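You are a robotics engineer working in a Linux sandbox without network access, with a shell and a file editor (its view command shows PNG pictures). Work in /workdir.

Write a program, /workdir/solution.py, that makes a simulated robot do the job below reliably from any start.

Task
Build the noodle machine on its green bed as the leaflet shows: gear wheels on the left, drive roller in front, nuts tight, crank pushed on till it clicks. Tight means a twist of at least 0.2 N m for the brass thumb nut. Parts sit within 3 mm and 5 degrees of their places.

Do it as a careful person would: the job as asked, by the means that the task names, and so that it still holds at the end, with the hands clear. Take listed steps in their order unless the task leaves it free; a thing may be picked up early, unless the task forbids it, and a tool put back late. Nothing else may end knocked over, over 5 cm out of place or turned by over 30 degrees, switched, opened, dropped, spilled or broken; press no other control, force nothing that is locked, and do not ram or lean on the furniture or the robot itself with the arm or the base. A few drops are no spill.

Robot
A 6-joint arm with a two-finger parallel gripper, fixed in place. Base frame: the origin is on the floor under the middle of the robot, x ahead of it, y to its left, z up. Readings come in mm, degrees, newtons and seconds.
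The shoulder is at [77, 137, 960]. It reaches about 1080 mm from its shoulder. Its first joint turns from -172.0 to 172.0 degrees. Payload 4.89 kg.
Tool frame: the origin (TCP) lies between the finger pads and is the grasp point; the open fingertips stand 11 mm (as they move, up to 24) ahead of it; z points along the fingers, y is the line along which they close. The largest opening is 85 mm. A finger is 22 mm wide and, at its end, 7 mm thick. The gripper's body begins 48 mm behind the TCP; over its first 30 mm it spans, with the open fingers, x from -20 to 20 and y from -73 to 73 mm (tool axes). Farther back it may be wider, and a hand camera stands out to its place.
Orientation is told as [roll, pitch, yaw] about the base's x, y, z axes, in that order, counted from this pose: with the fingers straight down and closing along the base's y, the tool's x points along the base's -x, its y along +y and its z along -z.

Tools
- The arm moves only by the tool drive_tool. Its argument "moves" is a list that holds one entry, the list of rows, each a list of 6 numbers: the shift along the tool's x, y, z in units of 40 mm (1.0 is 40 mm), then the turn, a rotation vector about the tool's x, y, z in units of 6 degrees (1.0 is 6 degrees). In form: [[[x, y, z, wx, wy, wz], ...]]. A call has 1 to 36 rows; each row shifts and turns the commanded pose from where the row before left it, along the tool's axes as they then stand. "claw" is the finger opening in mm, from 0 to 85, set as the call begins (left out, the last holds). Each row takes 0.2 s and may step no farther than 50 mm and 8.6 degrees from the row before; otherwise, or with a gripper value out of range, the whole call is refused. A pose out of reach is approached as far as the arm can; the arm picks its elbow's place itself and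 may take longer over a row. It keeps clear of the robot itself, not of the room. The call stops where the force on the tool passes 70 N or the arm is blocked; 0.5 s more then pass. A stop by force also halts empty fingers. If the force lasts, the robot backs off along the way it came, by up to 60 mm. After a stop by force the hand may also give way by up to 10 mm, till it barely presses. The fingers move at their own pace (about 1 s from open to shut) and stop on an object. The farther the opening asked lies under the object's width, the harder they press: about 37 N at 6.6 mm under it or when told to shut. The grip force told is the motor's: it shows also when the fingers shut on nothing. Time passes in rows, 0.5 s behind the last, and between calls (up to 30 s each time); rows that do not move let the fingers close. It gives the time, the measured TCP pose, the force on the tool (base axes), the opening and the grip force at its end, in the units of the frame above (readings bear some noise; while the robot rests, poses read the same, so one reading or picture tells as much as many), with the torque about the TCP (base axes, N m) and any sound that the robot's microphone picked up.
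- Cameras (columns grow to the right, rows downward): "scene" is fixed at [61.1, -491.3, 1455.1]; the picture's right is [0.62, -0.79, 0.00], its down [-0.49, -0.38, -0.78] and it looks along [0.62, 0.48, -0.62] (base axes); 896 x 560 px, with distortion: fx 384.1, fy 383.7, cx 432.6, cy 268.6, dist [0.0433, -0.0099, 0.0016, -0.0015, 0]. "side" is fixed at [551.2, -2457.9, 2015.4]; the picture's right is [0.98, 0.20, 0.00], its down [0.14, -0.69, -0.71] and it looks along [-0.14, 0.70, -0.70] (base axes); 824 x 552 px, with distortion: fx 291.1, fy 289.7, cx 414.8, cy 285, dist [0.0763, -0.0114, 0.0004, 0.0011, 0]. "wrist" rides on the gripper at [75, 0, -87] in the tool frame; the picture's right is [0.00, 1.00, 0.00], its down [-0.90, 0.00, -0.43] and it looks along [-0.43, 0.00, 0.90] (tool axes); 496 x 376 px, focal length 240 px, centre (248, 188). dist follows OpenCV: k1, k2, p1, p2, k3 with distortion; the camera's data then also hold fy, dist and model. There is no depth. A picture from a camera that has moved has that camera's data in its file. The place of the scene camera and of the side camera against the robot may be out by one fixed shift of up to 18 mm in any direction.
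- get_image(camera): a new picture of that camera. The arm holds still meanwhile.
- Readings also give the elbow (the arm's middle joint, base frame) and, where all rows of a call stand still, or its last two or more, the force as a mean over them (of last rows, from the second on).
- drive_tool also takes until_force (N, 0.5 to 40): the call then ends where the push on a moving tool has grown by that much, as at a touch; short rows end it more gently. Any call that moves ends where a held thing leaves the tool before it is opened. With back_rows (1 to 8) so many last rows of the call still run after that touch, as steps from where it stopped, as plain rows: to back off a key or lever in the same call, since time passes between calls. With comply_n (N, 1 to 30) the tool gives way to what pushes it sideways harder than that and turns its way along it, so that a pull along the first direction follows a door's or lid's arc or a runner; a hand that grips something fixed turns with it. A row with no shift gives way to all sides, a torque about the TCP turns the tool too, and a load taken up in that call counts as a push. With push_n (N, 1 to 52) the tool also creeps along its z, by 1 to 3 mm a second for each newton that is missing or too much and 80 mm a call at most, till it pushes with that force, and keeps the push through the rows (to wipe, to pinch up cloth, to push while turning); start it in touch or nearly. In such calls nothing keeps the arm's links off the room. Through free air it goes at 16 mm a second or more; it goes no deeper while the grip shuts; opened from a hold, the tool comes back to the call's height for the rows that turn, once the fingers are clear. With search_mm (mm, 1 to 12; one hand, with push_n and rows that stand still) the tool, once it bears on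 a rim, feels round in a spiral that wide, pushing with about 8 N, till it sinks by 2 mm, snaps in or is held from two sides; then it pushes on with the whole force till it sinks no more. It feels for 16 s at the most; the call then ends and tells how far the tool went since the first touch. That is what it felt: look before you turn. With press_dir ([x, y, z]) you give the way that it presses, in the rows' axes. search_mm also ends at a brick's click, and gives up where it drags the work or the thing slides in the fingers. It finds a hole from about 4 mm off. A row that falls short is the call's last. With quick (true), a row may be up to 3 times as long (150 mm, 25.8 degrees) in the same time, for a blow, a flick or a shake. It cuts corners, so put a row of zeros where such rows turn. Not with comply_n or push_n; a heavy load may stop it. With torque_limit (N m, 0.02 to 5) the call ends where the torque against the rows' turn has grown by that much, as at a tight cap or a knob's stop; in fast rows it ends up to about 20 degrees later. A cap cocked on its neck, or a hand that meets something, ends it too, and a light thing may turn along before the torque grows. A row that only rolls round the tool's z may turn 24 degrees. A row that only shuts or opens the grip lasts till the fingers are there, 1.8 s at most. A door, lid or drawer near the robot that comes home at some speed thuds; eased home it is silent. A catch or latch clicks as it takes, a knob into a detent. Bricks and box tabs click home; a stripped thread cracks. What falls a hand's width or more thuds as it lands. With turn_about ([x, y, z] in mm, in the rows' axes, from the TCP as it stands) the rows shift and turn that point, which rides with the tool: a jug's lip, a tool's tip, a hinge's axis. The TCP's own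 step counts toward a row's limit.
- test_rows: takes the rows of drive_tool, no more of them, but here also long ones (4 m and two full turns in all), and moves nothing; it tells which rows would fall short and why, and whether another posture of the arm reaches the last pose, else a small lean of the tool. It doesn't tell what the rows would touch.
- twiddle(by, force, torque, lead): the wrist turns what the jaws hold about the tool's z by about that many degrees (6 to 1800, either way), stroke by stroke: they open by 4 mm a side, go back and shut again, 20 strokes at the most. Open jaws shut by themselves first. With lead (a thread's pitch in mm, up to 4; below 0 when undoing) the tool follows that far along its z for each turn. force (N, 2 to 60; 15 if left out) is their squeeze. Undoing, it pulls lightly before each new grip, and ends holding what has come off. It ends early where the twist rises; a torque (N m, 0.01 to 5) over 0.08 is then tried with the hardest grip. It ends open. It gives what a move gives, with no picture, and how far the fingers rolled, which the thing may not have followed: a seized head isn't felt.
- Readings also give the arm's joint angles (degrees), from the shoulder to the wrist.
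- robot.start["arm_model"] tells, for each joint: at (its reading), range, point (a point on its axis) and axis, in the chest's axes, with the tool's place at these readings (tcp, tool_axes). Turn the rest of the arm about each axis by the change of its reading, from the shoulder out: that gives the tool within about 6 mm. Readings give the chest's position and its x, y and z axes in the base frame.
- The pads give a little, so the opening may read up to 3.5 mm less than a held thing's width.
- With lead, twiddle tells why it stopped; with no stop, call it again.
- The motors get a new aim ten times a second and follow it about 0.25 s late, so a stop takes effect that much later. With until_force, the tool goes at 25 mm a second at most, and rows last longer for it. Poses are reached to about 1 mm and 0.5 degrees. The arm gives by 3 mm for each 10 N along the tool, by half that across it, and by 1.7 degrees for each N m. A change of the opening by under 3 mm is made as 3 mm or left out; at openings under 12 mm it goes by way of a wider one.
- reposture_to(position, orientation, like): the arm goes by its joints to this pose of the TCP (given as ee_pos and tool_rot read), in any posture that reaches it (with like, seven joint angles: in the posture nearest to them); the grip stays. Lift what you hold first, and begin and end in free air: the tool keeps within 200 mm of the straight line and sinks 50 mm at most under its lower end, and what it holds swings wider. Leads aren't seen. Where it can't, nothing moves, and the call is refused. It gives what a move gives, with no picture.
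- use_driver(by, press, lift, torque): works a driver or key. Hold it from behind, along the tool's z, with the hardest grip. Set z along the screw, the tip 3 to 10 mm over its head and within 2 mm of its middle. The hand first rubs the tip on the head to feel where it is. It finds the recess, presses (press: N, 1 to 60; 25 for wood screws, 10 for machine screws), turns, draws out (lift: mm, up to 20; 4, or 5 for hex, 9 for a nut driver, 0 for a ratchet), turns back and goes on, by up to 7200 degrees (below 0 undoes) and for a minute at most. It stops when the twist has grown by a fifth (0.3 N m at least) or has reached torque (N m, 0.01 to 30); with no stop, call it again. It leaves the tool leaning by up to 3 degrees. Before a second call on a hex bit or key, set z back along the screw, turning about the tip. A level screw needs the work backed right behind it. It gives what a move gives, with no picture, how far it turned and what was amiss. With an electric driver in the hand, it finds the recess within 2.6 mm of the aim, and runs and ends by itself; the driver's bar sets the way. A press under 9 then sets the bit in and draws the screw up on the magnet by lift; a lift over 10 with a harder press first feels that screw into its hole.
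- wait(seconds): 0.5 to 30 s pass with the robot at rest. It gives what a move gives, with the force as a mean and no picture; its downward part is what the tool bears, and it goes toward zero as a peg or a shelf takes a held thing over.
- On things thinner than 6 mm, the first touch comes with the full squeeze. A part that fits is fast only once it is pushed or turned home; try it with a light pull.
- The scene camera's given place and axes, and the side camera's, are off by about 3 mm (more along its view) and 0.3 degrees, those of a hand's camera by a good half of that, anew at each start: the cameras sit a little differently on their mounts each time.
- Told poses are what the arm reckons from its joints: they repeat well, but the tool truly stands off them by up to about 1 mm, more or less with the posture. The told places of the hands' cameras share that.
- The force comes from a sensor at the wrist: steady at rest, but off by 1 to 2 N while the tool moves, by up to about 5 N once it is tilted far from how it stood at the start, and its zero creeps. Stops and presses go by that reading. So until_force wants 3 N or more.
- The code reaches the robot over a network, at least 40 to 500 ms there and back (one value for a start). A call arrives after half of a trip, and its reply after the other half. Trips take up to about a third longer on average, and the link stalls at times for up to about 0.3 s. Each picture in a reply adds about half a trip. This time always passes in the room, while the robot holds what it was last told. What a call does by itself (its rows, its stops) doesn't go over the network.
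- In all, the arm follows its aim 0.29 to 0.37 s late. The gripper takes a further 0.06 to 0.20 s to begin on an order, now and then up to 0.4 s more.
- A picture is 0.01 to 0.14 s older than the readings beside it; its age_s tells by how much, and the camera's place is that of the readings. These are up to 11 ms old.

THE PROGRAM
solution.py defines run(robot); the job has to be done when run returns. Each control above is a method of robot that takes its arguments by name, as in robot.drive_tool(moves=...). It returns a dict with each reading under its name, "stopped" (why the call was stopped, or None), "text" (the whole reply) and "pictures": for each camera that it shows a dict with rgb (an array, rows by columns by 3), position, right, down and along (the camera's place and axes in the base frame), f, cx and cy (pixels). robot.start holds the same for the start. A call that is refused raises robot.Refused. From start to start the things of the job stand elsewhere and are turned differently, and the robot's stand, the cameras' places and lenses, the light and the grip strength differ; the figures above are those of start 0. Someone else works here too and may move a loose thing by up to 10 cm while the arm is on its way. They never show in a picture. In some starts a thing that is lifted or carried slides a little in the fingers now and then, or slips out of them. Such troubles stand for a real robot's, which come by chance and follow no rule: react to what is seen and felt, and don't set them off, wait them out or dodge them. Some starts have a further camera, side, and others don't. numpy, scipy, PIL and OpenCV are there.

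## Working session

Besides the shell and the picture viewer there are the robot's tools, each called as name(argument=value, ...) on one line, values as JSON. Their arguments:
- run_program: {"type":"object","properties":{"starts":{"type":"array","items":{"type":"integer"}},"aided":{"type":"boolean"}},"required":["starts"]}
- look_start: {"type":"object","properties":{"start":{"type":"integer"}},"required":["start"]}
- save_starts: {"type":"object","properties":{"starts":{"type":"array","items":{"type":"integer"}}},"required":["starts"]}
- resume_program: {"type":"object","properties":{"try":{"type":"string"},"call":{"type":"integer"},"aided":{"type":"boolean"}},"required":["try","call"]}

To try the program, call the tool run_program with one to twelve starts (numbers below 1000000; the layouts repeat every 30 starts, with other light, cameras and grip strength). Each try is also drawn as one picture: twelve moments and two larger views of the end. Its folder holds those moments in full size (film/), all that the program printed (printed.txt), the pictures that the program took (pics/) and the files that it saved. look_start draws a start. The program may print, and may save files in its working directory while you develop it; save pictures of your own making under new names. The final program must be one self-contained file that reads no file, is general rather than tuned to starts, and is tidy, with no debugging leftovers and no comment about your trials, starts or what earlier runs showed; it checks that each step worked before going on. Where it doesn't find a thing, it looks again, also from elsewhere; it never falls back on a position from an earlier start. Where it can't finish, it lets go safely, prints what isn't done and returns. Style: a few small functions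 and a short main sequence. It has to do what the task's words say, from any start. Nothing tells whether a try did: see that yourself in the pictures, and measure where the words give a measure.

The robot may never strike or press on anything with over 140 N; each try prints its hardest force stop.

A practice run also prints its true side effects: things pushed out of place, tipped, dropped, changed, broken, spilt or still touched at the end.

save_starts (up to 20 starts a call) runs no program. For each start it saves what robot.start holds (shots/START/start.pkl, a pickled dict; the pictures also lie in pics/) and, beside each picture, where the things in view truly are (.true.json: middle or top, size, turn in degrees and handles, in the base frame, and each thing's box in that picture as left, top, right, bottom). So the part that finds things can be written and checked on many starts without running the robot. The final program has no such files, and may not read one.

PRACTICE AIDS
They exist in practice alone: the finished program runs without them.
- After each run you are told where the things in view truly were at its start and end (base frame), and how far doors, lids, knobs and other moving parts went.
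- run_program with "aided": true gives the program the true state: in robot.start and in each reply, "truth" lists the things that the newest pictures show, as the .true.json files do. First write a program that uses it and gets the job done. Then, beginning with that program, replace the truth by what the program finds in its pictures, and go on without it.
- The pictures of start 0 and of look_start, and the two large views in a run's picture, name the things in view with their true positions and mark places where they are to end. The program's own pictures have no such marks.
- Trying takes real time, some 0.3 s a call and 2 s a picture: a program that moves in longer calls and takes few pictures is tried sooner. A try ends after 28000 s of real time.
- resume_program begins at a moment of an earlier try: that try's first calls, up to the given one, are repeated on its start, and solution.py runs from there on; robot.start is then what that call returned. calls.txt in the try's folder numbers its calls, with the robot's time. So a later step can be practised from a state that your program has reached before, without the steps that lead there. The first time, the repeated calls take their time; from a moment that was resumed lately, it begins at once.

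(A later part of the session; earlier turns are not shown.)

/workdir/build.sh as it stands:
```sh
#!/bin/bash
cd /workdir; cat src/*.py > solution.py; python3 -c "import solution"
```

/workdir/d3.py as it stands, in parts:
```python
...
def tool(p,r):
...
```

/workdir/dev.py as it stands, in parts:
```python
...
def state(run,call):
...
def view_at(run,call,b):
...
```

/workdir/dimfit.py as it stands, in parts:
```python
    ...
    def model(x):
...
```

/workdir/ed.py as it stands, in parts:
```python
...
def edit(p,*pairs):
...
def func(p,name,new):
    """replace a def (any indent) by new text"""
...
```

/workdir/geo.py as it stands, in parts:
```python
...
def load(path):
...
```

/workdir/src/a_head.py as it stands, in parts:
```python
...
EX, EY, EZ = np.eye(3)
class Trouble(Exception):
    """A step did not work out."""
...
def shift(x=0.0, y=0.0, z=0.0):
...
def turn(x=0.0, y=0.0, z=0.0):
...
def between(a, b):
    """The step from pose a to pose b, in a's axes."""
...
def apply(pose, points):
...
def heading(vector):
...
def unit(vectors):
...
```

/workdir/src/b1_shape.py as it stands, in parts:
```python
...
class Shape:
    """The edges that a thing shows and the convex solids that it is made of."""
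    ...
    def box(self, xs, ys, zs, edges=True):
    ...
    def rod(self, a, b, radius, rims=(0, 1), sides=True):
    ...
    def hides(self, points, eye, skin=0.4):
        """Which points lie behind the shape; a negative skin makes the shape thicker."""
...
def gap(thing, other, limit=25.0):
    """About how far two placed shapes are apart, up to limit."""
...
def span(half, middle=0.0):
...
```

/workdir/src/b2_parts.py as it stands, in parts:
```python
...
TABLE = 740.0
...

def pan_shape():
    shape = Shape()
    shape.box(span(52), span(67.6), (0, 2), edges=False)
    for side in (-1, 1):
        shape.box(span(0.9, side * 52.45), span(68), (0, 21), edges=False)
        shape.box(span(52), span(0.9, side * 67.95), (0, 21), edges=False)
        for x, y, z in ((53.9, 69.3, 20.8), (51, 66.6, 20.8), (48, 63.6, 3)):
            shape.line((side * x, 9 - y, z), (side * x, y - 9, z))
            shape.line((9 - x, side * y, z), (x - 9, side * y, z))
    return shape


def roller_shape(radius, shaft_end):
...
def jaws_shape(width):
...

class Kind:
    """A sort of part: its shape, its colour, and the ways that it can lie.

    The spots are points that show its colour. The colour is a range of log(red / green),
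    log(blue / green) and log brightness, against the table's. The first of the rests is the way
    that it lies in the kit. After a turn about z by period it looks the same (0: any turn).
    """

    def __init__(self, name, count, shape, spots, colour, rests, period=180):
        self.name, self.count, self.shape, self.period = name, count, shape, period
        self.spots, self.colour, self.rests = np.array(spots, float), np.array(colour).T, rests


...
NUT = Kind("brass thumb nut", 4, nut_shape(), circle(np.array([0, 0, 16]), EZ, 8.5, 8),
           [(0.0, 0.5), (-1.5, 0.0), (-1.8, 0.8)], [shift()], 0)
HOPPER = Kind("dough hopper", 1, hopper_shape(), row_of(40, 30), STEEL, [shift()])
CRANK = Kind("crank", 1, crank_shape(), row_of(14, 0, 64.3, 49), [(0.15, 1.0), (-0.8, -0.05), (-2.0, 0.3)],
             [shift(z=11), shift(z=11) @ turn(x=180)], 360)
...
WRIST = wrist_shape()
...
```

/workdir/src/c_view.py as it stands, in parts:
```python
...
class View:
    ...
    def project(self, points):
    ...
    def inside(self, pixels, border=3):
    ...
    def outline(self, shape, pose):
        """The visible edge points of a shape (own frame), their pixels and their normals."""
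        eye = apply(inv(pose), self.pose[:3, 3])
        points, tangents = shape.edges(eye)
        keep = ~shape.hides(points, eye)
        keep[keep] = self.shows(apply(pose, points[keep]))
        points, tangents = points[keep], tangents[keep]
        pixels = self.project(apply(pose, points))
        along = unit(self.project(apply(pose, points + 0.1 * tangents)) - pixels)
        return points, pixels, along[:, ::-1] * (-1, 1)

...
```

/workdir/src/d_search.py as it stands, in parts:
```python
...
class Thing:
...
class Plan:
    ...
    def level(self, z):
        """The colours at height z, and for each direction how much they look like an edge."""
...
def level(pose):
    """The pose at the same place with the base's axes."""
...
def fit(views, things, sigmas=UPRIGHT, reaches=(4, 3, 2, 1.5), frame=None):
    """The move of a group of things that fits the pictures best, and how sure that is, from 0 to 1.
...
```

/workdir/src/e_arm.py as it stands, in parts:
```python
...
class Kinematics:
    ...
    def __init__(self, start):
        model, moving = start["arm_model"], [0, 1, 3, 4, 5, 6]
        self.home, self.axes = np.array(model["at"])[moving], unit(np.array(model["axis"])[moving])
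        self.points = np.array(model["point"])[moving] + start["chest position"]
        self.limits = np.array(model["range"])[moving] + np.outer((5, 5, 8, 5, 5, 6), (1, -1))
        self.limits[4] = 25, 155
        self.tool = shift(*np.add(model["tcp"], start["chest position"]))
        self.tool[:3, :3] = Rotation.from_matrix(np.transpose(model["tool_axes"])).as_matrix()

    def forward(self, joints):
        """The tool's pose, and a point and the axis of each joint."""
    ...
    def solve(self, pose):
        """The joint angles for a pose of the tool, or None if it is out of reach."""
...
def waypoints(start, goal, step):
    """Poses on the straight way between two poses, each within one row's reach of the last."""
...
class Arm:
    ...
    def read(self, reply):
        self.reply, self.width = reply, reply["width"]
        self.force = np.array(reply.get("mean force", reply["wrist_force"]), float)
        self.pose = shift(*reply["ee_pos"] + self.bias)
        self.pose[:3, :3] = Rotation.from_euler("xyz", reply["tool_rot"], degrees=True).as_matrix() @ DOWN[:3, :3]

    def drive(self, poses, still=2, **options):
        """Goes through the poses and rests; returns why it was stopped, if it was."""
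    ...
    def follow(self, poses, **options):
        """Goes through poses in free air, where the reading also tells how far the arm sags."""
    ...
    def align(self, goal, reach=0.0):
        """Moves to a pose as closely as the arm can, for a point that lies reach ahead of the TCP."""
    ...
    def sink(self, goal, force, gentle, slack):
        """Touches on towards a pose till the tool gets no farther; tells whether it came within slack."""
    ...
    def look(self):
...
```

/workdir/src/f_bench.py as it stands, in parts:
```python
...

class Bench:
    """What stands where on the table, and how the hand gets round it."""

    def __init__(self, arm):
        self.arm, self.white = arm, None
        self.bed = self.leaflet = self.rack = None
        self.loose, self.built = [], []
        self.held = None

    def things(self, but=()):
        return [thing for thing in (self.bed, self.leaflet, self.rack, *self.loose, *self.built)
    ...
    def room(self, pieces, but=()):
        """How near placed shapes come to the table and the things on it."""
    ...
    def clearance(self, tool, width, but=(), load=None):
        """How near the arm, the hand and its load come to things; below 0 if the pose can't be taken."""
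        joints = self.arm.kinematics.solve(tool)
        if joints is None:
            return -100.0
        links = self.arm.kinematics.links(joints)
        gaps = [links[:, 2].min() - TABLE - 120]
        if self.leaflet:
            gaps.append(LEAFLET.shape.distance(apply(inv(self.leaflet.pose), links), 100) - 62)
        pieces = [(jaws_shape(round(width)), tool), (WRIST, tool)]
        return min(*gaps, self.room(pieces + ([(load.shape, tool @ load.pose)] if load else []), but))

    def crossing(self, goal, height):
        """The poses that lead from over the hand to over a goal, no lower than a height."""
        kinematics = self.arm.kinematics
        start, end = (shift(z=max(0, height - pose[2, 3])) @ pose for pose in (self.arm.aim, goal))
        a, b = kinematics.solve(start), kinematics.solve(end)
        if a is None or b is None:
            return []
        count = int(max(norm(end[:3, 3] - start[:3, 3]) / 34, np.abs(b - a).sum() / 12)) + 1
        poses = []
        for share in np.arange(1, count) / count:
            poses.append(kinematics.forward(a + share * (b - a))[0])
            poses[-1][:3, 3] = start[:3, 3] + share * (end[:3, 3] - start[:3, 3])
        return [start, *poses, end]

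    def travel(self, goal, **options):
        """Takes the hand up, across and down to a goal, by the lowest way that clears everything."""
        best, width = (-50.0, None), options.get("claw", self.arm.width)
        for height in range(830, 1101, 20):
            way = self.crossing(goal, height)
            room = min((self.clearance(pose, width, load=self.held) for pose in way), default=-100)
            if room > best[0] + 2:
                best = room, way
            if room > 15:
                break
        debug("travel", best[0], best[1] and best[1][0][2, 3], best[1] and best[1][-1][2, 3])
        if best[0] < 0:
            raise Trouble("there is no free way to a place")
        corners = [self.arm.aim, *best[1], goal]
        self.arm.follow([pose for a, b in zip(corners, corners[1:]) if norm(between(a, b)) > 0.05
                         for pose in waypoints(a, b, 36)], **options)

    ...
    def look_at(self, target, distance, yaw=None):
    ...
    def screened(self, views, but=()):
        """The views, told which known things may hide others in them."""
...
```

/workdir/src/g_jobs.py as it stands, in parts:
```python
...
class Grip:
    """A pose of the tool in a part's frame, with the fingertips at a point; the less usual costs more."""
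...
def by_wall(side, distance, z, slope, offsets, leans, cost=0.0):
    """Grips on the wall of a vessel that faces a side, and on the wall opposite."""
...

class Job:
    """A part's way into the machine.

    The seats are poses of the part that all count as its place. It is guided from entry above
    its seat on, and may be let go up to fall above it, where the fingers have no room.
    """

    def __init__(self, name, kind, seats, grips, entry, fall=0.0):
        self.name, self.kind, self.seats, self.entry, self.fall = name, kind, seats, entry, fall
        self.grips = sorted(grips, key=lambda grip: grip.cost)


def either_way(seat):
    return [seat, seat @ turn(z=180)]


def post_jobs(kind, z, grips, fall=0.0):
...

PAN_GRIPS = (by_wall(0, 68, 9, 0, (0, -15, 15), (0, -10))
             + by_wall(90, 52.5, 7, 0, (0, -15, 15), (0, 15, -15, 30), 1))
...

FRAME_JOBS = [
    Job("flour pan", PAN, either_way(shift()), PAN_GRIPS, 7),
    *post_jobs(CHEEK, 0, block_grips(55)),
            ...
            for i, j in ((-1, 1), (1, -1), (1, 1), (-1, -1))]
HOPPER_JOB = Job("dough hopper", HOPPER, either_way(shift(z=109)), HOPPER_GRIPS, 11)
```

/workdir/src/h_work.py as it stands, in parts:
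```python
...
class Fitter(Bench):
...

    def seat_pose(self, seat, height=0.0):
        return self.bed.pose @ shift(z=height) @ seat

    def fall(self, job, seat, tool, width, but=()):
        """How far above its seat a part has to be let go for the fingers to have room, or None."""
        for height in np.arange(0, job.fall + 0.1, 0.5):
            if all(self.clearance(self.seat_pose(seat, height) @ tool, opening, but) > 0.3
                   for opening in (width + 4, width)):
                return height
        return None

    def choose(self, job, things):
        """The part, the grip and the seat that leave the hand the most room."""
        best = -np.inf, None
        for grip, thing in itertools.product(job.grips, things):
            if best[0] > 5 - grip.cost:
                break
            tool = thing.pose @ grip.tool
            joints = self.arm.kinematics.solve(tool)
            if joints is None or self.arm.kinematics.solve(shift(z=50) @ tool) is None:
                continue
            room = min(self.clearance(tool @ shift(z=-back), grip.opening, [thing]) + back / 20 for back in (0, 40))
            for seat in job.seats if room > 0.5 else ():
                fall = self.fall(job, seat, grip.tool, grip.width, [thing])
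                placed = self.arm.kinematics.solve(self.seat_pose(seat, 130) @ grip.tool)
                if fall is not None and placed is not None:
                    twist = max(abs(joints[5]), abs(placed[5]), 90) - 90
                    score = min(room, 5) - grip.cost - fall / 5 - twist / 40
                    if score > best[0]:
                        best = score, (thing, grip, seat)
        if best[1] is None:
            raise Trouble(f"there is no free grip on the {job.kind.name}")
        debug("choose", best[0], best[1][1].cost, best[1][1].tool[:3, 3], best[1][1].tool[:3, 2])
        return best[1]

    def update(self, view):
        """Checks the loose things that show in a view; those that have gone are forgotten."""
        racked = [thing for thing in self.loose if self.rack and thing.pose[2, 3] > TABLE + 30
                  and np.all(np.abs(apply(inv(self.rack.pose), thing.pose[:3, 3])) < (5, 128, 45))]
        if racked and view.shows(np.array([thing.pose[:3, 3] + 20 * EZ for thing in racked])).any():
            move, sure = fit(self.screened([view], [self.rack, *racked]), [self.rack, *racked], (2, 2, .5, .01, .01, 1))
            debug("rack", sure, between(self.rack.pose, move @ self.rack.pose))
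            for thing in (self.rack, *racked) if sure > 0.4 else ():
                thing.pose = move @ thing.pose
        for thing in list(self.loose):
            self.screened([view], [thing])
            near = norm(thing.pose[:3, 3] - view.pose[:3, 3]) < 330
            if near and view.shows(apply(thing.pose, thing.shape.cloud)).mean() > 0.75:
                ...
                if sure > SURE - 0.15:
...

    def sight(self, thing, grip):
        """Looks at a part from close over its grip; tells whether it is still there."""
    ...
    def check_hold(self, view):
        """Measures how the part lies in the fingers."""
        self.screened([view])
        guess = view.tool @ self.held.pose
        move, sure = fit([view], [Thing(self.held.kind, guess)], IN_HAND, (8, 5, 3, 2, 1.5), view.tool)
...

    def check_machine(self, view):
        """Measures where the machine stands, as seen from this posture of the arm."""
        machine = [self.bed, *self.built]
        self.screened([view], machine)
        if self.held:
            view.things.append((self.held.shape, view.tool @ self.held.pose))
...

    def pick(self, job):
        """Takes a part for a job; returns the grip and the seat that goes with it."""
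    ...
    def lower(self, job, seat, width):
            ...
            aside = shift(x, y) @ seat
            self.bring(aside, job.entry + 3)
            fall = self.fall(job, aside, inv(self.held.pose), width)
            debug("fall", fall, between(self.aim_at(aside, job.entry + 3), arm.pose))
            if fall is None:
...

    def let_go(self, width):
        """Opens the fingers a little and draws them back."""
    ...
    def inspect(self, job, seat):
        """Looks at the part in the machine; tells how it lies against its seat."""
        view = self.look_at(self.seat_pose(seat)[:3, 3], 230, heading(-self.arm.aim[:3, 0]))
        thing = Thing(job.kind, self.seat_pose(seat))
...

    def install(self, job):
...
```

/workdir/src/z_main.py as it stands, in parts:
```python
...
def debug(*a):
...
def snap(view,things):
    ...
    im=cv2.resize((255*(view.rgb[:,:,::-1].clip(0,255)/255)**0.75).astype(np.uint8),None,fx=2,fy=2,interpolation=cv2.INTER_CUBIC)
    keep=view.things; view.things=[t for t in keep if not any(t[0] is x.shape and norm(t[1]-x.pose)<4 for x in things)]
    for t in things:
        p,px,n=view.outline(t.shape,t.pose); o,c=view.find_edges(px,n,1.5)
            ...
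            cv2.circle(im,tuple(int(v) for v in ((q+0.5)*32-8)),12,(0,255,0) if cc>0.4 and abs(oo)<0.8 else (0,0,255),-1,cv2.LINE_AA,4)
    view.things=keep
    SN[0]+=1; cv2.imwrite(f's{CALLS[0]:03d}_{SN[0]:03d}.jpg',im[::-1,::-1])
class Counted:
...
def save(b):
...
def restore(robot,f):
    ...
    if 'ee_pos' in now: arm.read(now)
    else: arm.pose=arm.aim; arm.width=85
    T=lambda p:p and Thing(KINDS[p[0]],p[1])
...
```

```bash
cd /workdir && cat runs/016_start0/log.txt | grep -v '^  ' | cut -c1-420; grep twiddle runs/016_start0/replies.txt | sed 's/| elbow.*chest axes[^|]*//' | cut -c1-700; python3 m.py 016_start0 3 0.55 's*.jpg'
```

```text
[238] choose 5.0 0.0 [-0.    0.   25.96] [ 0.  0. -1.]
[238] travel 25.0 980.53 875.84
[240]   see brass thumb nut 0.89 [-0.49 -0.56  0.01 -0.  ]
[240]   see brass thumb nut 0.84 [-0.66  0.05 -0.   -0.  ]
[240]   see brass thumb nut 0.87 [-0.04 -0.32  0.01 -0.  ]
[240] choose 5.0 0.0 [-0.    0.   25.96] [ 0.  0. -1.]
[240] travel 25.0 876.09 830.0
[243] gripped 23.9 [ 0.16 -0.14  0.34] [-0.13  0.26  0.05  0.1  -0.1   0.2 ]
[245] hold 0.91 [ 0.33  0.04  0.07  0.12  0.16 -0.  ] 23.9 [ 0.53 -0.06 -0.74]
[245] travel 25.0 930.0 930.0
[247] hold 0.85 [ 0.1   0.04 -0.16 -0.   -0.01  0.  ] 23.9 [ 0.66 -0.04 -0.46]
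[247] machine 0.22 [-0.41  0.13  0.5   0.    0.    0.01]
[250] SAVED
[251] touch 8.31 [0.7 0.7 0.1]
[253] turn 8.2 [1.91 2.55 5.98] [0.06, 0.14, 0.05]
[254] turn 8.1 [2.17 2.37 6.05] [0.03, 0.15, 0.05]
[255] turn 7.9 [2.17 2.47 5.69] [0.04, 0.15, 0.04]
[256] tw 5.4 [ 0.44  0.01 -0.28] ['fingers rolled: 720.0', 'strokes: 5'] ['stopped', 'text', 't', 'ee_pos', 'tool_rot', 'wrist_force', 'mean force', 'torque', 'width', 'gripper_force', 'joint angles', 'elbow', 'chest position', 'chest axes', 'fingers rolled', 'strokes', 'pictures']
[258] tw 3.98 [ 0.23 -0.01 -0.38] ['fingers rolled: 720.0', 'strokes: 5'] ['stopped', 'text', 't', 'ee_pos', 'tool_rot', 'wrist_force', 'mean force', 'torque', 'width', 'gripper_force', 'joint angles', 'elbow', 'chest position', 'chest axes', 'fingers rolled', 'strokes', 'pictures']
[260] tw 3.06 [ 0.38  0.19 -0.27] ['strokes: 6', 'stopped: the twist at the wrist rose to the torque asked for'] ['stopped', 'text', 't', 'ee_pos', 'tool_rot', 'wrist_force', 'mean force', 'torque', 'width', 'gripper_force', 'joint angles', 'elbow', 'chest position', 'chest axes', 'fingers rolled', 'strokes', 'pictures']
[263] travel 25.0 930.79 994.53
[265] machine 0.33 [-0.47  0.26  0.08  0.   -0.    0.06]
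[265] inspect back left thumb nut 0.81 [ 0.08  0.12  0.58  0.11 -0.23 -0.  ]
[265] SAVED
[256] twiddle {'by': 720, 'force': 15, 'torque': 0.3, 'lead': 1.25} 0 t: 574.9 | ee_pos: [740.3, -123.7, 893.3] | tool_rot: [0.0, -0.6, -153.2] | wrist_force: [0.5, -0.1, -0.3] | mean force: [0.44, 0.01, -0.28] | torque: [0.01, 0.06, 0.01] | width: 35.9 | gripper_force: 0.0 | joint angles: [-21.3, 33.1, 0.0, 84.2, 116.9, 90.5, 131.9] | fingers rolled: 720.0 | strokes: 5
[258] twiddle {'by': 720, 'force': 15, 'torque': 0.3, 'lead': 1.25} 0 t: 627.7 | ee_pos: [740.3, -124.0, 891.9] | tool_rot: [-0.8, -0.5, -153.2] | wrist_force: [0.2, 0.0, -0.2] | mean force: [0.23, -0.01, -0.38] | torque: [-0.01, 0.02, 0.01] | width: 35.9 | gripper_force: 0.1 | joint angles: [-21.6, 33.3, 0.0, 83.9, 116.3, 89.8, 131.6] | fingers rolled: 720.0 | strokes: 5
[260] twiddle {'by': 720, 'force': 15, 'torque': 0.3, 'lead': 1.25} 0 t: 687.9 | ee_pos: [740.2, -123.4, 890.8] | tool_rot: [0.1, 1.2, -14.9] | wrist_force: [0.0, 0.4, -0.3] | mean force: [0.38, 0.19, -0.27] | torque: [-0.06, -0.02, 0.02] | width: 36.4 | gripper_force: 0.2 | joint angles: [-21.4, 33.6, 0.0, 83.7, 116.0, 90.1, -6.6] | fingers rolled: 637.0 | strokes: 6 | stopped: the twist at the wrist rose to the torque asked for
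```

View /workdir/v/a.png

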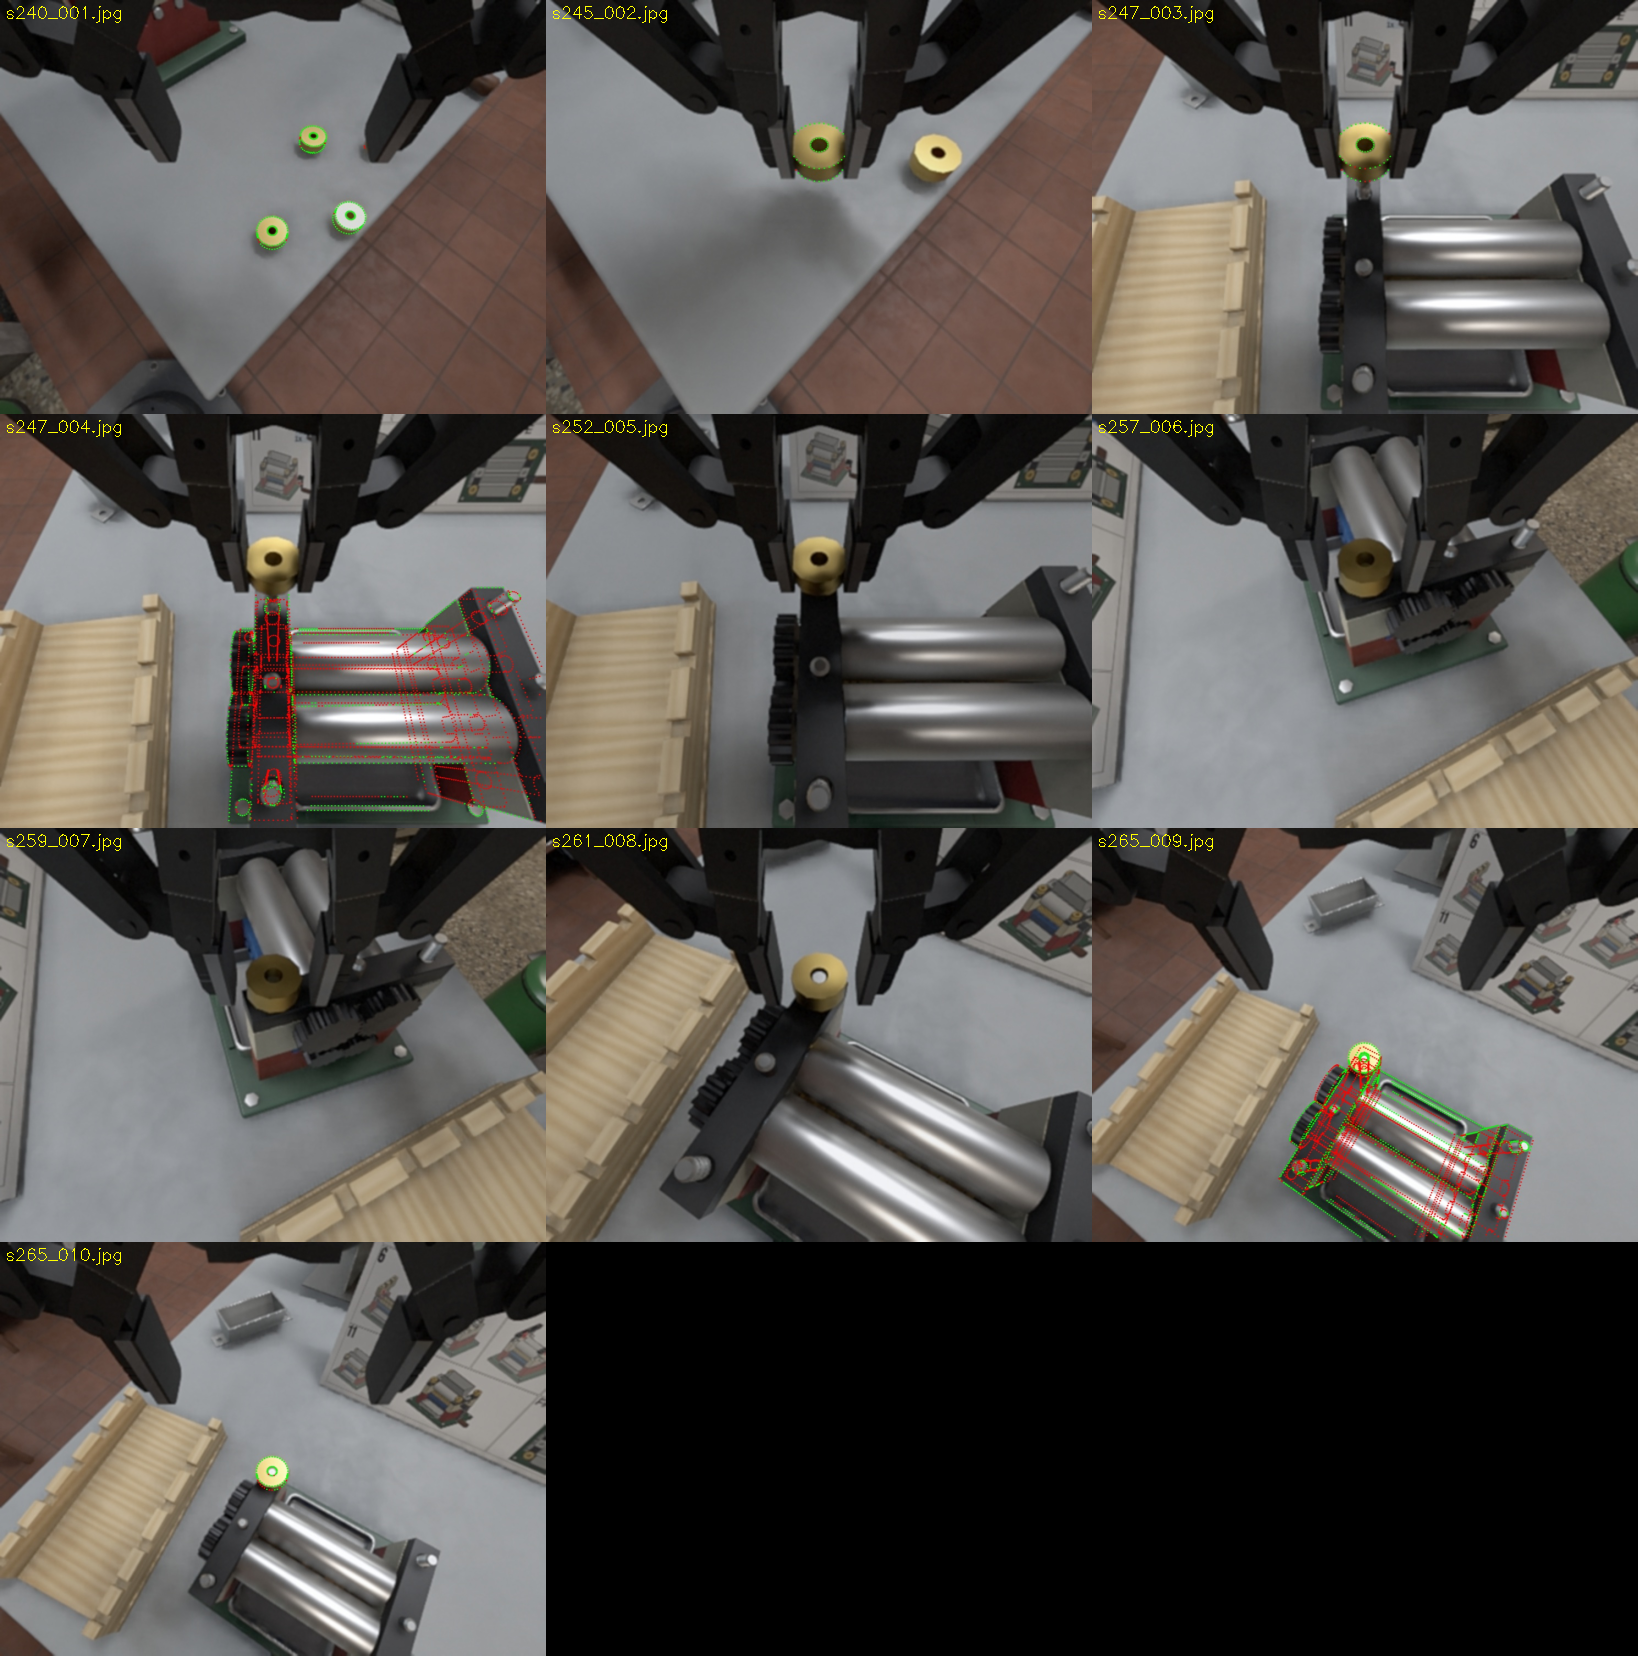

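```bash
cd /workdir && python3 - <<'E'
from ed import *
func('b2','pan_shape','''
def pan_shape():
    shape = Shape()
    shape.box(span(52), span(67.6), (0, 2), edges=False)
    for side in (-1, 1):
        x, y = side * 52.45, side * 67.95
        shape.box(span(0.9, x), span(68), (0, 20), edges=False)
        shape.box(span(52), span(0.9, y), (0, 20), edges=False)
        shape.rod((x, -60, 20.3), (x, 60, 20.3), 1.5, rims=())
        shape.rod((-45, y, 20.3), (45, y, 20.3), 1.5, rims=())
    return shape
''')
func('c_','shows','''
    def shows(self, points, own=None):
        """Which points are in the picture and behind none of the known things, but for their own."""
        shown = self.inside(self.project(points))
        for shape, pose in self.things:
            if shown.any() and not (own and shape is own[0] and norm(pose[:3, 3] - own[1][:3, 3]) < 12):
                back = inv(pose)
                shown[shown] = ~shape.hides(apply(back, points[shown]), apply(back, self.pose[:3, 3]), -0.8)
        return shown
''')
edit('c_',"self.shows(apply(pose, points[keep]))","self.shows(apply(pose, points[keep]), (shape, pose))")
edit('z_',"    keep=view.things; view.things=[t for t in keep if not any(t[0] is x.shape and norm(t[1]-x.pose)<4 for x in things)]\n","","    view.things=keep\n","")
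edit('h_',"        self.screened([view], machine)\n","        self.screened([view])\n",
"fit(self.screened([view], [self.rack, *racked]), [self.rack","fit(self.screened([view]), [self.rack")
E
./build.sh; cat > d13.py <<'E'
from dev import *
b=state('016_start0',250); v=view_at('016_start0',247,b); t=time.time(); b.check_machine(v); print(time.time()-t)
b=state('016_start0',265); v=view_at('016_start0',265,b); t=time.time(); b.check_machine(v); print(time.time()-t)
for j,(i,k) in enumerate(((1,-1),(1,1),(-1,-1))): b.built.append(Thing(NUT,b.bed.pose@shift(66*i,46*k,109)))
b.built.append(Thing(HOPPER,b.bed.pose@shift(0,0,109)))
crank=[t for t in b.loose if t.kind is CRANK][0]; print(inv(b.bed.pose)@crank.pose)
for y in (24,30):
 for lean in (0,15,30,-15):
  g=Grip((22,y,-4),8,90,lean)
  print(y,lean,g.tool[:3,0],g.tool[:3,2],round(b.clearance(crank.pose@g.tool,18,[crank]),1),round(gap((jaws_shape(18),g.tool),(CRANK.shape,np.eye(4))),1),np.array([b.clearance(b.bed.pose@shift(78,-18.5,89)@turn(x=r)@g.tool,12) for r in (0,15,30,45,60)]))
E
python3 d13.py
```

```text
[250] machine 0.51 [-0.32  0.14  0.47  0.    0.    0.03]
0.22403264045715332
[265] machine 0.63 [ 0.   -0.    0.11  0.   -0.    0.02]
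0.2439255714416504
[[  1.     0.09   0.   291.75]
 [ -0.09   1.     0.   153.58]
 [  0.    -0.     1.    -2.71]
 [  0.     0.     0.     1.  ]]
24 0 [-0. -1. -0.] [ 0.  0. -1.] 10.7 2.2 [-3.37 -2.82 -1.19 -4.59 -9.24]
24 15 [-0.   -0.97 -0.26] [ 0.    0.26 -0.97] 7.9 0.7 [ -6.59  -4.97  -7.37 -12.69 -26.56]
24 30 [-0.   -0.87 -0.5 ] [ 0.    0.5  -0.87] 5.2 -2.7 [  -8.32  -11.55  -16.01  -31.22 -100.  ]
24 -15 [-0.   -0.97  0.26] [-0.   -0.26 -0.97] 7.9 2.8 [-5.56  0.58  0.39  2.76 -1.96]
30 0 [-0. -1. -0.] [ 0.  0. -1.] 10.7 5.2 [-3.37 -2.08 -1.19 -1.31 -6.18]
30 15 [-0.   -0.97 -0.26] [ 0.    0.26 -0.97] 7.9 5.2 [ -6.7   -5.93  -4.88 -10.02 -21.37]
30 30 [-0.   -0.87 -0.5 ] [ 0.    0.5  -0.87] 5.2 2.2 [ -10.18   -8.84  -14.04  -26.98 -100.  ]
30 -15 [-0.   -0.97  0.26] [-0.   -0.26 -0.97] 7.9 5.2 [-4.6   1.37  2.1   2.9   2.66]
```

```bash
cd /workdir && python3 - <<'E'
from ed import *
func('g_','Job','''
class Job:
    """A part's way into the machine.

    The seats are poses of the part that all count as its place, and it comes to them against
    the direction out. It is guided from entry before its seat on, and may be let go up to fall
    before it, where the fingers have no room.
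    """

    def __init__(self, name, kind, seats, grips, entry, fall=0.0, out=EZ):
        self.name, self.kind, self.seats, self.entry, self.fall, self.out = name, kind, seats, entry, fall, out
        self.grips = sorted(grips, key=lambda grip: grip.cost)

    def before(self, seat, distance):
        return shift(*self.out * distance) @ seat
''')
edit('g_','''PAN_GRIPS = (by_wall(0, 68, 9, 0,''','''PAN_GRIPS = (by_wall(0, 68, 10, 0,''',
'''
FRAME_JOBS = [''','''CRANK_GRIPS = [Grip((22, 30, -4 * side), 8, side * yaw, lean, 90 - 90 * side, cost=2 * (yaw < 0))
               for side, yaw, lean in itertools.product((1, -1), (90, -90), (0, -15, 15, -30, 30))]

FRAME_JOBS = [''',
'''HOPPER_GRIPS, 11)
''','''HOPPER_GRIPS, 11)
CRANK_JOB = Job("crank", CRANK, [shift(78, -18.5, 89) @ turn(x=roll) for roll in (15, 30, 45, 135, 150, 165)],
                CRANK_GRIPS, 17.5, 4, EX)
''')
s=open('src/h_work.py').read()
s=s.replace('''    def seat_pose(self, seat, height=0.0):
        return self.bed.pose @ shift(z=height) @ seat

''','').replace("self.seat_pose(seat, height) @ tool","self.bed.pose @ job.before(seat, height) @ tool").replace("self.seat_pose(seat, 130) @ grip.tool","self.bed.pose @ shift(z=130 - seat[2, 3] / 2) @ seat @ grip.tool")
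s=s.replace("self.seat_pose(seat)","(self.bed.pose @ seat)")
open('src/h_work.py','w').write(s)
func('h_','aim_at','''
    def aim_at(self, job, seat, distance):
        """The pose of the tool that has the held part a distance before a seat."""
        return self.bed.pose @ job.before(seat, distance) @ inv(self.held.pose)
''')
func('h_','bring','''
    def bring(self, job, seat):
        """Carries the part to just before where it enters the machine, and sets it there by sight."""
        self.travel(self.aim_at(job, seat, job.entry + 13))
        view = self.arm.look()
        self.check_hold(view)
        self.check_machine(view)
        self.arm.align(self.aim_at(job, seat, job.entry + 3), self.held.pose[2, 3])
''')
edit('h_',"self.bring(aside, job.entry + 3)","self.bring(job, aside)")
s=open('src/h_work.py').read().replace("self.aim_at(aside,","self.aim_at(job, aside,"); open('src/h_work.py','w').write(s)
E
./build.sh; cat > exp.py <<'E'
b=restore(robot,'/workdir/runs/016_start0/state265.pkl'); arm=b.arm
for j,(i,k) in enumerate(((1,-1),(1,1),(-1,-1))): b.built.append(Thing(NUT,b.bed.pose@shift(66*i,46*k,109)))
b.install(HOPPER_JOB); save(b)
job=CRANK_JOB
grip,seat=b.pick(job); debug(seat)
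b.bring(job,seat); save(b)
way=-b.bed.pose[:3,0]; goal=b.aim_at(job,seat,0)
Z=lambda: between(b.bed.pose@level(inv(b.bed.pose)@goal),arm.pose)[:3]
snap(arm.look(),[])
arm.sink(b.aim_at(job,seat,1),6,(8,4),1); debug('sunk',Z(),arm.force); snap(arm.look(),[])
arm.drive([],still=5,push_n=12,search_mm=3,press_dir=(way@arm.aim[:3,:3]).tolist()); arm.aim=arm.pose; debug('search',Z(),arm.force,arm.reply['text'].split('\n')[-2:]); snap(arm.look(),[])
b.let_go(grip.width); snap(arm.look(),[])
v=b.look_at(apply(b.bed.pose,(90,-18,80)),220,heading(-b.bed.pose[:3,0])); snap(v,[]); save(b)
E
```

```text
(no output)
```

resume_program(try="016_start0", call=265)

```text
start 0: the program ran to its end; ended at 706 s after 7 calls; force stops 0; side effects: nm hopper is still touched; picture: runs/017_start0/film.png
truly, at the start (base frame, mm): flour pan middle [772.0, -282.0, 751.0], turned -43.0 degrees; side cheek middle [430.0, -232.0, 768.0], turned 109.0 degrees; bearing block middle [530.0, -99.0, 760.0], turned 47.0 degrees; top bar middle [547.0, -263.0, 752.0], turned 30.0 degrees; side cheek middle [665.0, -341.0, 768.0], turned -53.0 degrees; bearing block middle [642.0, -411.0, 760.0], turned -47.0 degrees; top bar middle [571.0, -402.0, 752.0], turned -42.0 degrees; noodle comb middle [714.0, 117.0, 773.0], turned -128.0 degrees; noodle comb middle [740.0, 97.0, 773.0], turned -128.0 degrees; grooved roller middle [773.0, 77.0, 780.0], turned -38.0 degrees; grooved roller middle [809.0, 50.0, 780.0], turned -38.0 degrees; long drive roller middle [843.0, 12.0, 780.0], turned -38.0 degrees; short smooth roller middle [891.0, -13.0, 780.0], turned -38.0 degrees; dough hopper middle [1065.0, -174.0, 760.0], turned 104.0 degrees; brass thumb nut middle [379.0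, -301.0, 748.0], turned -157.0 degrees; brass thumb nut middle [479.0, -341.0, 748.0], turned -160.0 degrees
truly, at the end (base frame, mm): flour pan middle [661.0, -139.0, 765.0], turned 45.0 degrees; side cheek middle [707.0, -91.0, 781.0], turned 135.0 degrees; bearing block middle [615.0, -185.0, 829.0], turned -45.0 degrees; top bar middle [708.0, -92.0, 861.0], turned -44.0 degrees; side cheek middle [614.0, -184.0, 781.0], turned -45.0 degrees; bearing block middle [708.0, -91.0, 829.0], turned -45.0 degrees; top bar middle [614.0, -185.0, 861.0], turned -45.0 degrees; noodle comb middle [682.0, -160.0, 793.0], turned -135.0 degrees; noodle comb middle [639.0, -115.0, 793.0], turned -135.0 degrees; long drive roller middle [645.0, -128.0, 843.0], turned -45.0 degrees; short smooth roller middle [678.0, -147.0, 843.0], turned -45.0 degrees; dough hopper middle [1064.0, -174.0, 784.0], turned 103.0 degrees; brass thumb nut middle [479.0, -341.0, 748.0], turned -160.0 degrees; brass thumb nut middle [393.0, -367.0, 748.0], turned 150.0 degrees; brass thumb nut middle [475.0, -407.0, 748.0], turned -146.0 degrees; winding crank middle [557.0, -500.0, 751.0], turned -50.0 degrees
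 File "solution.py", line 1177, in bring
    self.travel(self.aim_at(job, seat, job.entry + 13))
    ~~~~~~~~~~~^^^^^^^^^^^^^^^^^^^^^^^^^^^^^^^^^^^^^^^^
  File "solution.py", line 853, in travel
    raise Trouble("there is no free way to a place")
<run_path>.Trouble: there is no free way to a place

real 14
```

```bash
cd /workdir && cat runs/017_start0/log.txt | grep -v '^  ' | cut -c1-320; python3 m.py 017_start0 4 0.42 's*.jpg'
```

```text
[265] choose 4.0 1.0 [ 0.   29.3  48.33] [-0.   -0.37 -0.93]
[265] travel 25.0 994.38 890.41
[267]   see dough hopper 0.93 [ 0.41 -0.06  0.07  0.05]
[267] choose 4.0 1.0 [ 0.   29.3  48.33] [-0.   -0.37 -0.93]
[267] travel 22.73 890.22 830.0
[270] gripped 2.9 [ 0.04  0.65 -0.58] [-0.31  0.15 -0.36  0.   -0.21 -0.02]
[272] hold 0.69 [ 0.63  0.27  0.98 -0.27 -0.13 -0.2 ] 2.9 [ 0.26  0.7  -2.13]
[272] travel -12.11 850.0 935.24
Traceback (most recent call last):
<run_path>.Trouble: there is no free way to a place
```

View /workdir/v/a.png

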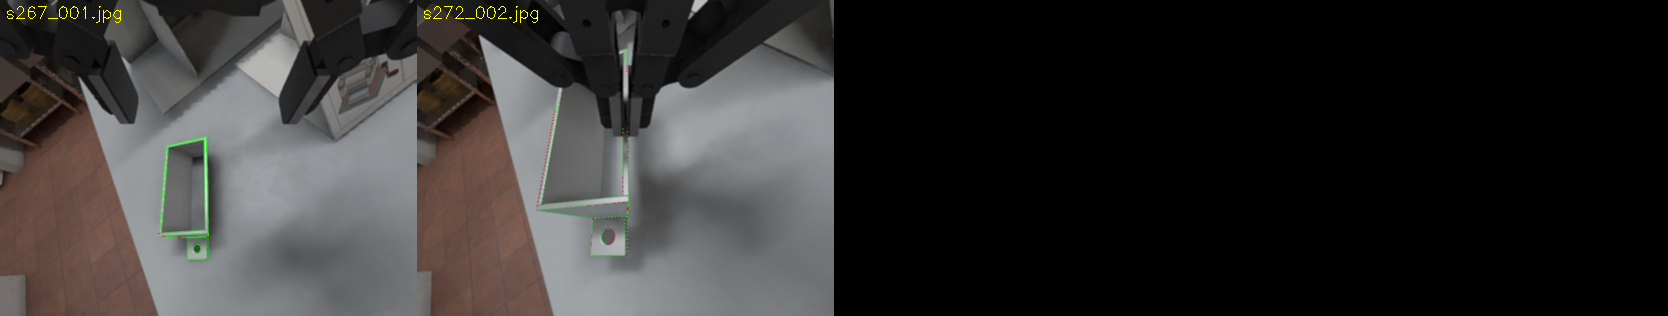

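```bash
cd /workdir && python3 - <<'E'
from ed import *
func('f_','crossing','''
    def crossing(self, goal, bulge):
        """Poses that lead from the hand to a goal, on a level curve that bulges to one side."""
        kinematics, start = self.arm.kinematics, self.arm.aim
        a, b, way = self.arm.joints, kinematics.solve(goal), goal[:3, 3] - start[:3, 3]
        if b is None:
            raise Trouble("a place is out of reach")
        count = int(max((norm(way[:2]) + 2 * abs(bulge)) / 34, np.abs(b - a).sum() / 12)) + 1
        poses = []
        for share in np.arange(1, count) / count:
            poses.append(kinematics.forward(a + share * (b - a))[0])
            poses[-1][:3, 3] = start[:3, 3] + share * way + bulge * np.sin(np.pi * share) * unit(np.cross(EZ, way))
            poses[-1][2, 3] = min(start[2, 3], goal[2, 3])
        return [start, *poses, goal]

    def safe_height(self, pose, width):
        """How high the tool has to be at a place to clear all things, also parts that were not seen there."""
        lowest = min(apply(place, shape.cloud)[:, 2].min() for shape, place in hand(pose, width, self.held))
        best = -np.inf, 0
        for rise in max(0, TABLE + 66 - lowest) + np.arange(0, 300, 12):
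            room = self.clearance(shift(z=rise) @ pose, width, load=self.held)
            if room > best[0] + 1:
                best = room, rise
            if room > 14:
                break
        return pose[2, 3] + best[1]

    def route(self, goal, bulge, width):
        """The least clearance on a way to a goal that goes no higher than it has to, and that way."""
        poses = self.crossing(goal, bulge)
        heights = np.array([self.safe_height(pose, width) for pose in poses])
        heights = np.minimum(np.maximum.accumulate(heights), np.maximum.accumulate(heights[::-1])[::-1])
        inner = np.r_[0, heights[1:-1], 0]
        heights = np.max([heights, np.roll(inner, 1), np.roll(inner, -1)], axis=0)
        poses = [shift(z=height - pose[2, 3]) @ pose for height, pose in zip(heights, poses)]
        return min(self.clearance(pose, width, load=self.held) for pose in poses[1:]), poses
''')
func('f_','travel','''
    def travel(self, goal, **options):
        """Takes the hand over everything to a goal."""
        best = 0.0, None
        for bulge in (0, 80, -80, 160, -160):
            best = max(best, self.route(goal, bulge, options.get("claw", self.arm.width)), key=lambda route: route[0])
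            if best[0] > 10:
                break
        debug("travel", best[0], bulge, best[1] and np.array([p[2, 3] for p in best[1]]).round())
        if best[1] is None:
            raise Trouble("there is no free way to a place")
        corners = [self.arm.aim, *best[1], goal]
        self.arm.follow([pose for a, b in zip(corners, corners[1:]) if norm(between(a, b)) > 0.05
                         for pose in waypoints(a, b, 38)], **options)
''')
edit('f_','''        pieces = [(jaws_shape(round(width)), tool), (WRIST, tool)]
        return min(*gaps, self.room(pieces + ([(load.shape, tool @ load.pose)] if load else []), but))
''','''        return min(*gaps, self.room(hand(tool, width, load), but))
''','''

class Bench:''','''

def hand(tool, width, load=None):
    """The placed shapes of the hand and of its load."""
    return [(jaws_shape(round(width)), tool), (WRIST, tool)] + ([(load.shape, tool @ load.pose)] if load else [])


class Bench:''')
edit('e_','''        model, moving = start["arm_model"], [0, 1, 3, 4, 5, 6]
        self.home, self.axes = np.array(model["at"])[moving], unit(np.array(model["axis"])[moving])
        self.points = np.array(model["point"])[moving] + start["chest position"]
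        self.limits = np.array(model["range"])[moving]''','''        model = start["arm_model"]
        self.home, self.axes = np.array(model["at"])[JOINTS], unit(np.array(model["axis"])[JOINTS])
        self.points = np.array(model["point"])[JOINTS] + start["chest position"]
        self.limits = np.array(model["range"])[JOINTS]''',
'''the arm

class Kin''','''the arm

JOINTS = [0, 1, 3, 4, 5, 6]


class Kin''',
'''self.reply, self.width = reply, reply["width"]''','''self.reply, self.width, self.joints = reply, reply["width"], np.array(reply["joint angles"])[JOINTS]''')
edit('z_',"else: arm.pose=arm.aim; arm.width=85","else: arm.pose=arm.aim; arm.width=85; arm.joints=arm.kinematics.solve(arm.aim)")
E
./build.sh; grep -c . runs/016_start0/replies.txt
```

```text
27
```

resume_program(try="016_start0", call=265)

```text
start 0: the program ran to its end; ended at 774 s after 48 calls; force stops 0; side effects: nm hopper is still touched; picture: runs/018_start0/film.png
truly, at the start (base frame, mm): flour pan middle [772.0, -282.0, 751.0], turned -43.0 degrees; side cheek middle [430.0, -232.0, 768.0], turned 109.0 degrees; bearing block middle [530.0, -99.0, 760.0], turned 47.0 degrees; top bar middle [547.0, -263.0, 752.0], turned 30.0 degrees; side cheek middle [665.0, -341.0, 768.0], turned -53.0 degrees; bearing block middle [642.0, -411.0, 760.0], turned -47.0 degrees; top bar middle [571.0, -402.0, 752.0], turned -42.0 degrees; noodle comb middle [714.0, 117.0, 773.0], turned -128.0 degrees; noodle comb middle [740.0, 97.0, 773.0], turned -128.0 degrees; grooved roller middle [773.0, 77.0, 780.0], turned -38.0 degrees; grooved roller middle [809.0, 50.0, 780.0], turned -38.0 degrees; long drive roller middle [843.0, 12.0, 780.0], turned -38.0 degrees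; short smooth roller middle [891.0, -13.0, 780.0], turned -38.0 degrees; dough hopper middle [1065.0, -174.0, 760.0], turned 104.0 degrees; brass thumb nut middle [379.0, -301.0, 748.0], turned -157.0 degrees; brass thumb nut middle [479.0, -341.0, 748.0], turned -160.0 degrees
truly, at the end (base frame, mm): flour pan middle [661.0, -139.0, 765.0], turned 45.0 degrees; side cheek middle [707.0, -91.0, 781.0], turned 135.0 degrees; bearing block middle [615.0, -185.0, 829.0], turned -45.0 degrees; top bar middle [708.0, -91.0, 861.0], turned -44.0 degrees; side cheek middle [614.0, -184.0, 781.0], turned -45.0 degrees; bearing block middle [708.0, -91.0, 829.0], turned -45.0 degrees; top bar middle [614.0, -183.0, 861.0], turned -45.0 degrees; noodle comb middle [682.0, -160.0, 793.0], turned -135.0 degrees; noodle comb middle [639.0, -115.0, 793.0], turned -135.0 degrees; long drive roller middle [645.0, -128.0, 843.0], turned -45.0 degrees; short smooth roller middle [678.0, -147.0, 843.0], turned -45.0 degrees; dough hopper middle [661.0, -136.0, 900.0], turned -135.0 degrees; brass thumb nut middle [740.0, -124.0, 871.0], turned 139.0 degrees; brass thumb nut middle [479.0, -341.0, 748.0], turned -160.0 degrees; brass thumb nut middle [393.0, -367.0, 748.0], turned 150.0 degrees; brass thumb nut middle [475.0, -407.0, 748.0], turned -146.0 degrees
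tring>", line 3, in <module>
  File "solution.py", line 1245, in install
    self.lower(job, seat, grip.width)
    ~~~~~~~~~~^^^^^^^^^^^^^^^^^^^^^^^
  File "solution.py", line 1223, in lower
    raise Trouble(f"the {job.kind.name} does not go in")
<run_path>.Trouble: the dough hopper does not go in

real 181
```

```bash
cd /workdir && cat runs/018_start0/log.txt | grep -v '^  ' | cut -c1-320; python3 m.py 018_start0 4 0.42 's*.jpg'
```

```text
[265] choose 4.0 1.0 [ 0.   29.3  48.33] [-0.   -0.37 -0.93]
[265] travel 20.1 0 [994. 890. 890. 890. 890. 890. 890. 890. 890. 890. 890. 890. 890. 890. 890.]
[267]   see dough hopper 0.92 [0.36 0.02 0.07 0.1 ]
[267] choose 4.0 1.0 [ 0.   29.3  48.33] [-0.   -0.37 -0.93]
[267] travel 25.0 0 [891. 834. 834.]
[270] gripped 2.9 [ 0.03  0.51 -0.2 ] [-0.31 -0.05  0.52 -0.    0.01  0.24]
[272] hold 0.7 [ 0.58  0.19  0.52 -0.43 -0.26 -0.27] 2.9 [-0.07  0.62 -2.24]
[272] travel 19.7 0 [858. 860. 862. 863. 864. 865. 865. 865. 865. 865. 865. 865. 959. 960. 961. 961. 961. 959. 959. 959. 959. 958. 956. 953.]
[274] hold 0.69 [ 0.98 -0.09  2.04  1.13 -0.89  0.51] 2.9 [-0.67  0.34 -0.94]
[274] machine 0.53 [ 0.05  0.03  0.28  0.    0.   -0.01]
[275] fall 0.0 [ 0.21 -0.16 -0.51 -0.11 -0.29  0.21]
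[276] touched 15.92 12.82 [-0.8 -1.2  0. ]
[277] touched 12.82 11.92 [-2.6 -1.4  0.4]
[278] travel 20.96 0 [944. 949.]
[280] hold 0.65 [ 0.78 -0.08 -0.55  0.01 -1.94  0.06] 2.9 [-0.8   0.07 -0.95]
[280] machine 0.58 [-0.2  -0.25  0.08 -0.    0.    0.01]
[282] fall 0.0 [-0.25 -0.39 -0.15 -0.18 -0.15 -0.05]
[283] touched 15.48 14.08 [ 0.3 -0.7 -0.2]
[284] travel 20.73 0 [944. 949.]
[286] hold 0.72 [ 0.01  0.09  0.61 -0.15 -0.59 -0.2 ] 2.9 [-0.56  0.14 -0.87]
[286] machine 0.58 [-0.03  0.02  0.15 -0.    0.    0.01]
[289] fall 0.0 [-0.17  0.07  0.27 -0.14 -0.23  0.08]
[290] touched 15.27 3.27 [-0.8  0.   0.5]
[291] touched 3.27 3.17 [-0.7  0.1  0.9]
[292] travel 20.8 0 [944. 949.]
[294] hold 0.7 [ 0.07  0.   -0.15  0.   -0.21  0.04] 2.9 [-0.65  0.2  -0.89]
[294] machine 0.58 [ 0.14 -0.03 -0.14 -0.    0.   -0.02]
[297] fall 0.0 [ 0.3   0.23 -0.27 -0.02  0.11  0.11]
[298] touched 15.86 13.06 [-0.8 -0.1 -0.6]
[299] touched 13.06 12.46 [-0.7 -0.6  0.2]
[300] travel 20.09 0 [944. 949.]
[302] hold 0.66 [ 0.29  0.01  0.05 -0.1  -0.91 -0.1 ] 2.9 [-0.59  0.01 -0.82]
[302] machine 0.58 [ 0.03  0.34  0.08 -0.    0.   -0.  ]
[304] fall 0.0 [-0.01 -0.09  0.02  0.    0.05  0.03]
[305] touched 15.45 3.05 [-0.5 -0.2  1.1]
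[306] touched 3.05 3.05 [-1.23 -0.07  7.11]
[307] travel 20.17 0 [944. 949.]
[309] hold 0.7 [ 0.02  0.03 -0.03  0.03 -0.07 -0.01] 2.9 [-0.44  0.07 -0.89]
[309] machine 0.59 [-0.23 -0.25 -0.03 -0.    0.    0.04]
[310] fall 0.0 [-0.03  0.06 -0.33  0.03 -0.3  -0.06]
[311] touched 15.83 13.53 [-0.6 -0.2  0.5]
[312] touched 13.53 13.43 [-0.8 -0.1  0.7]
Traceback (most recent call last):
<run_path>.Trouble: the dough hopper does not go in
```

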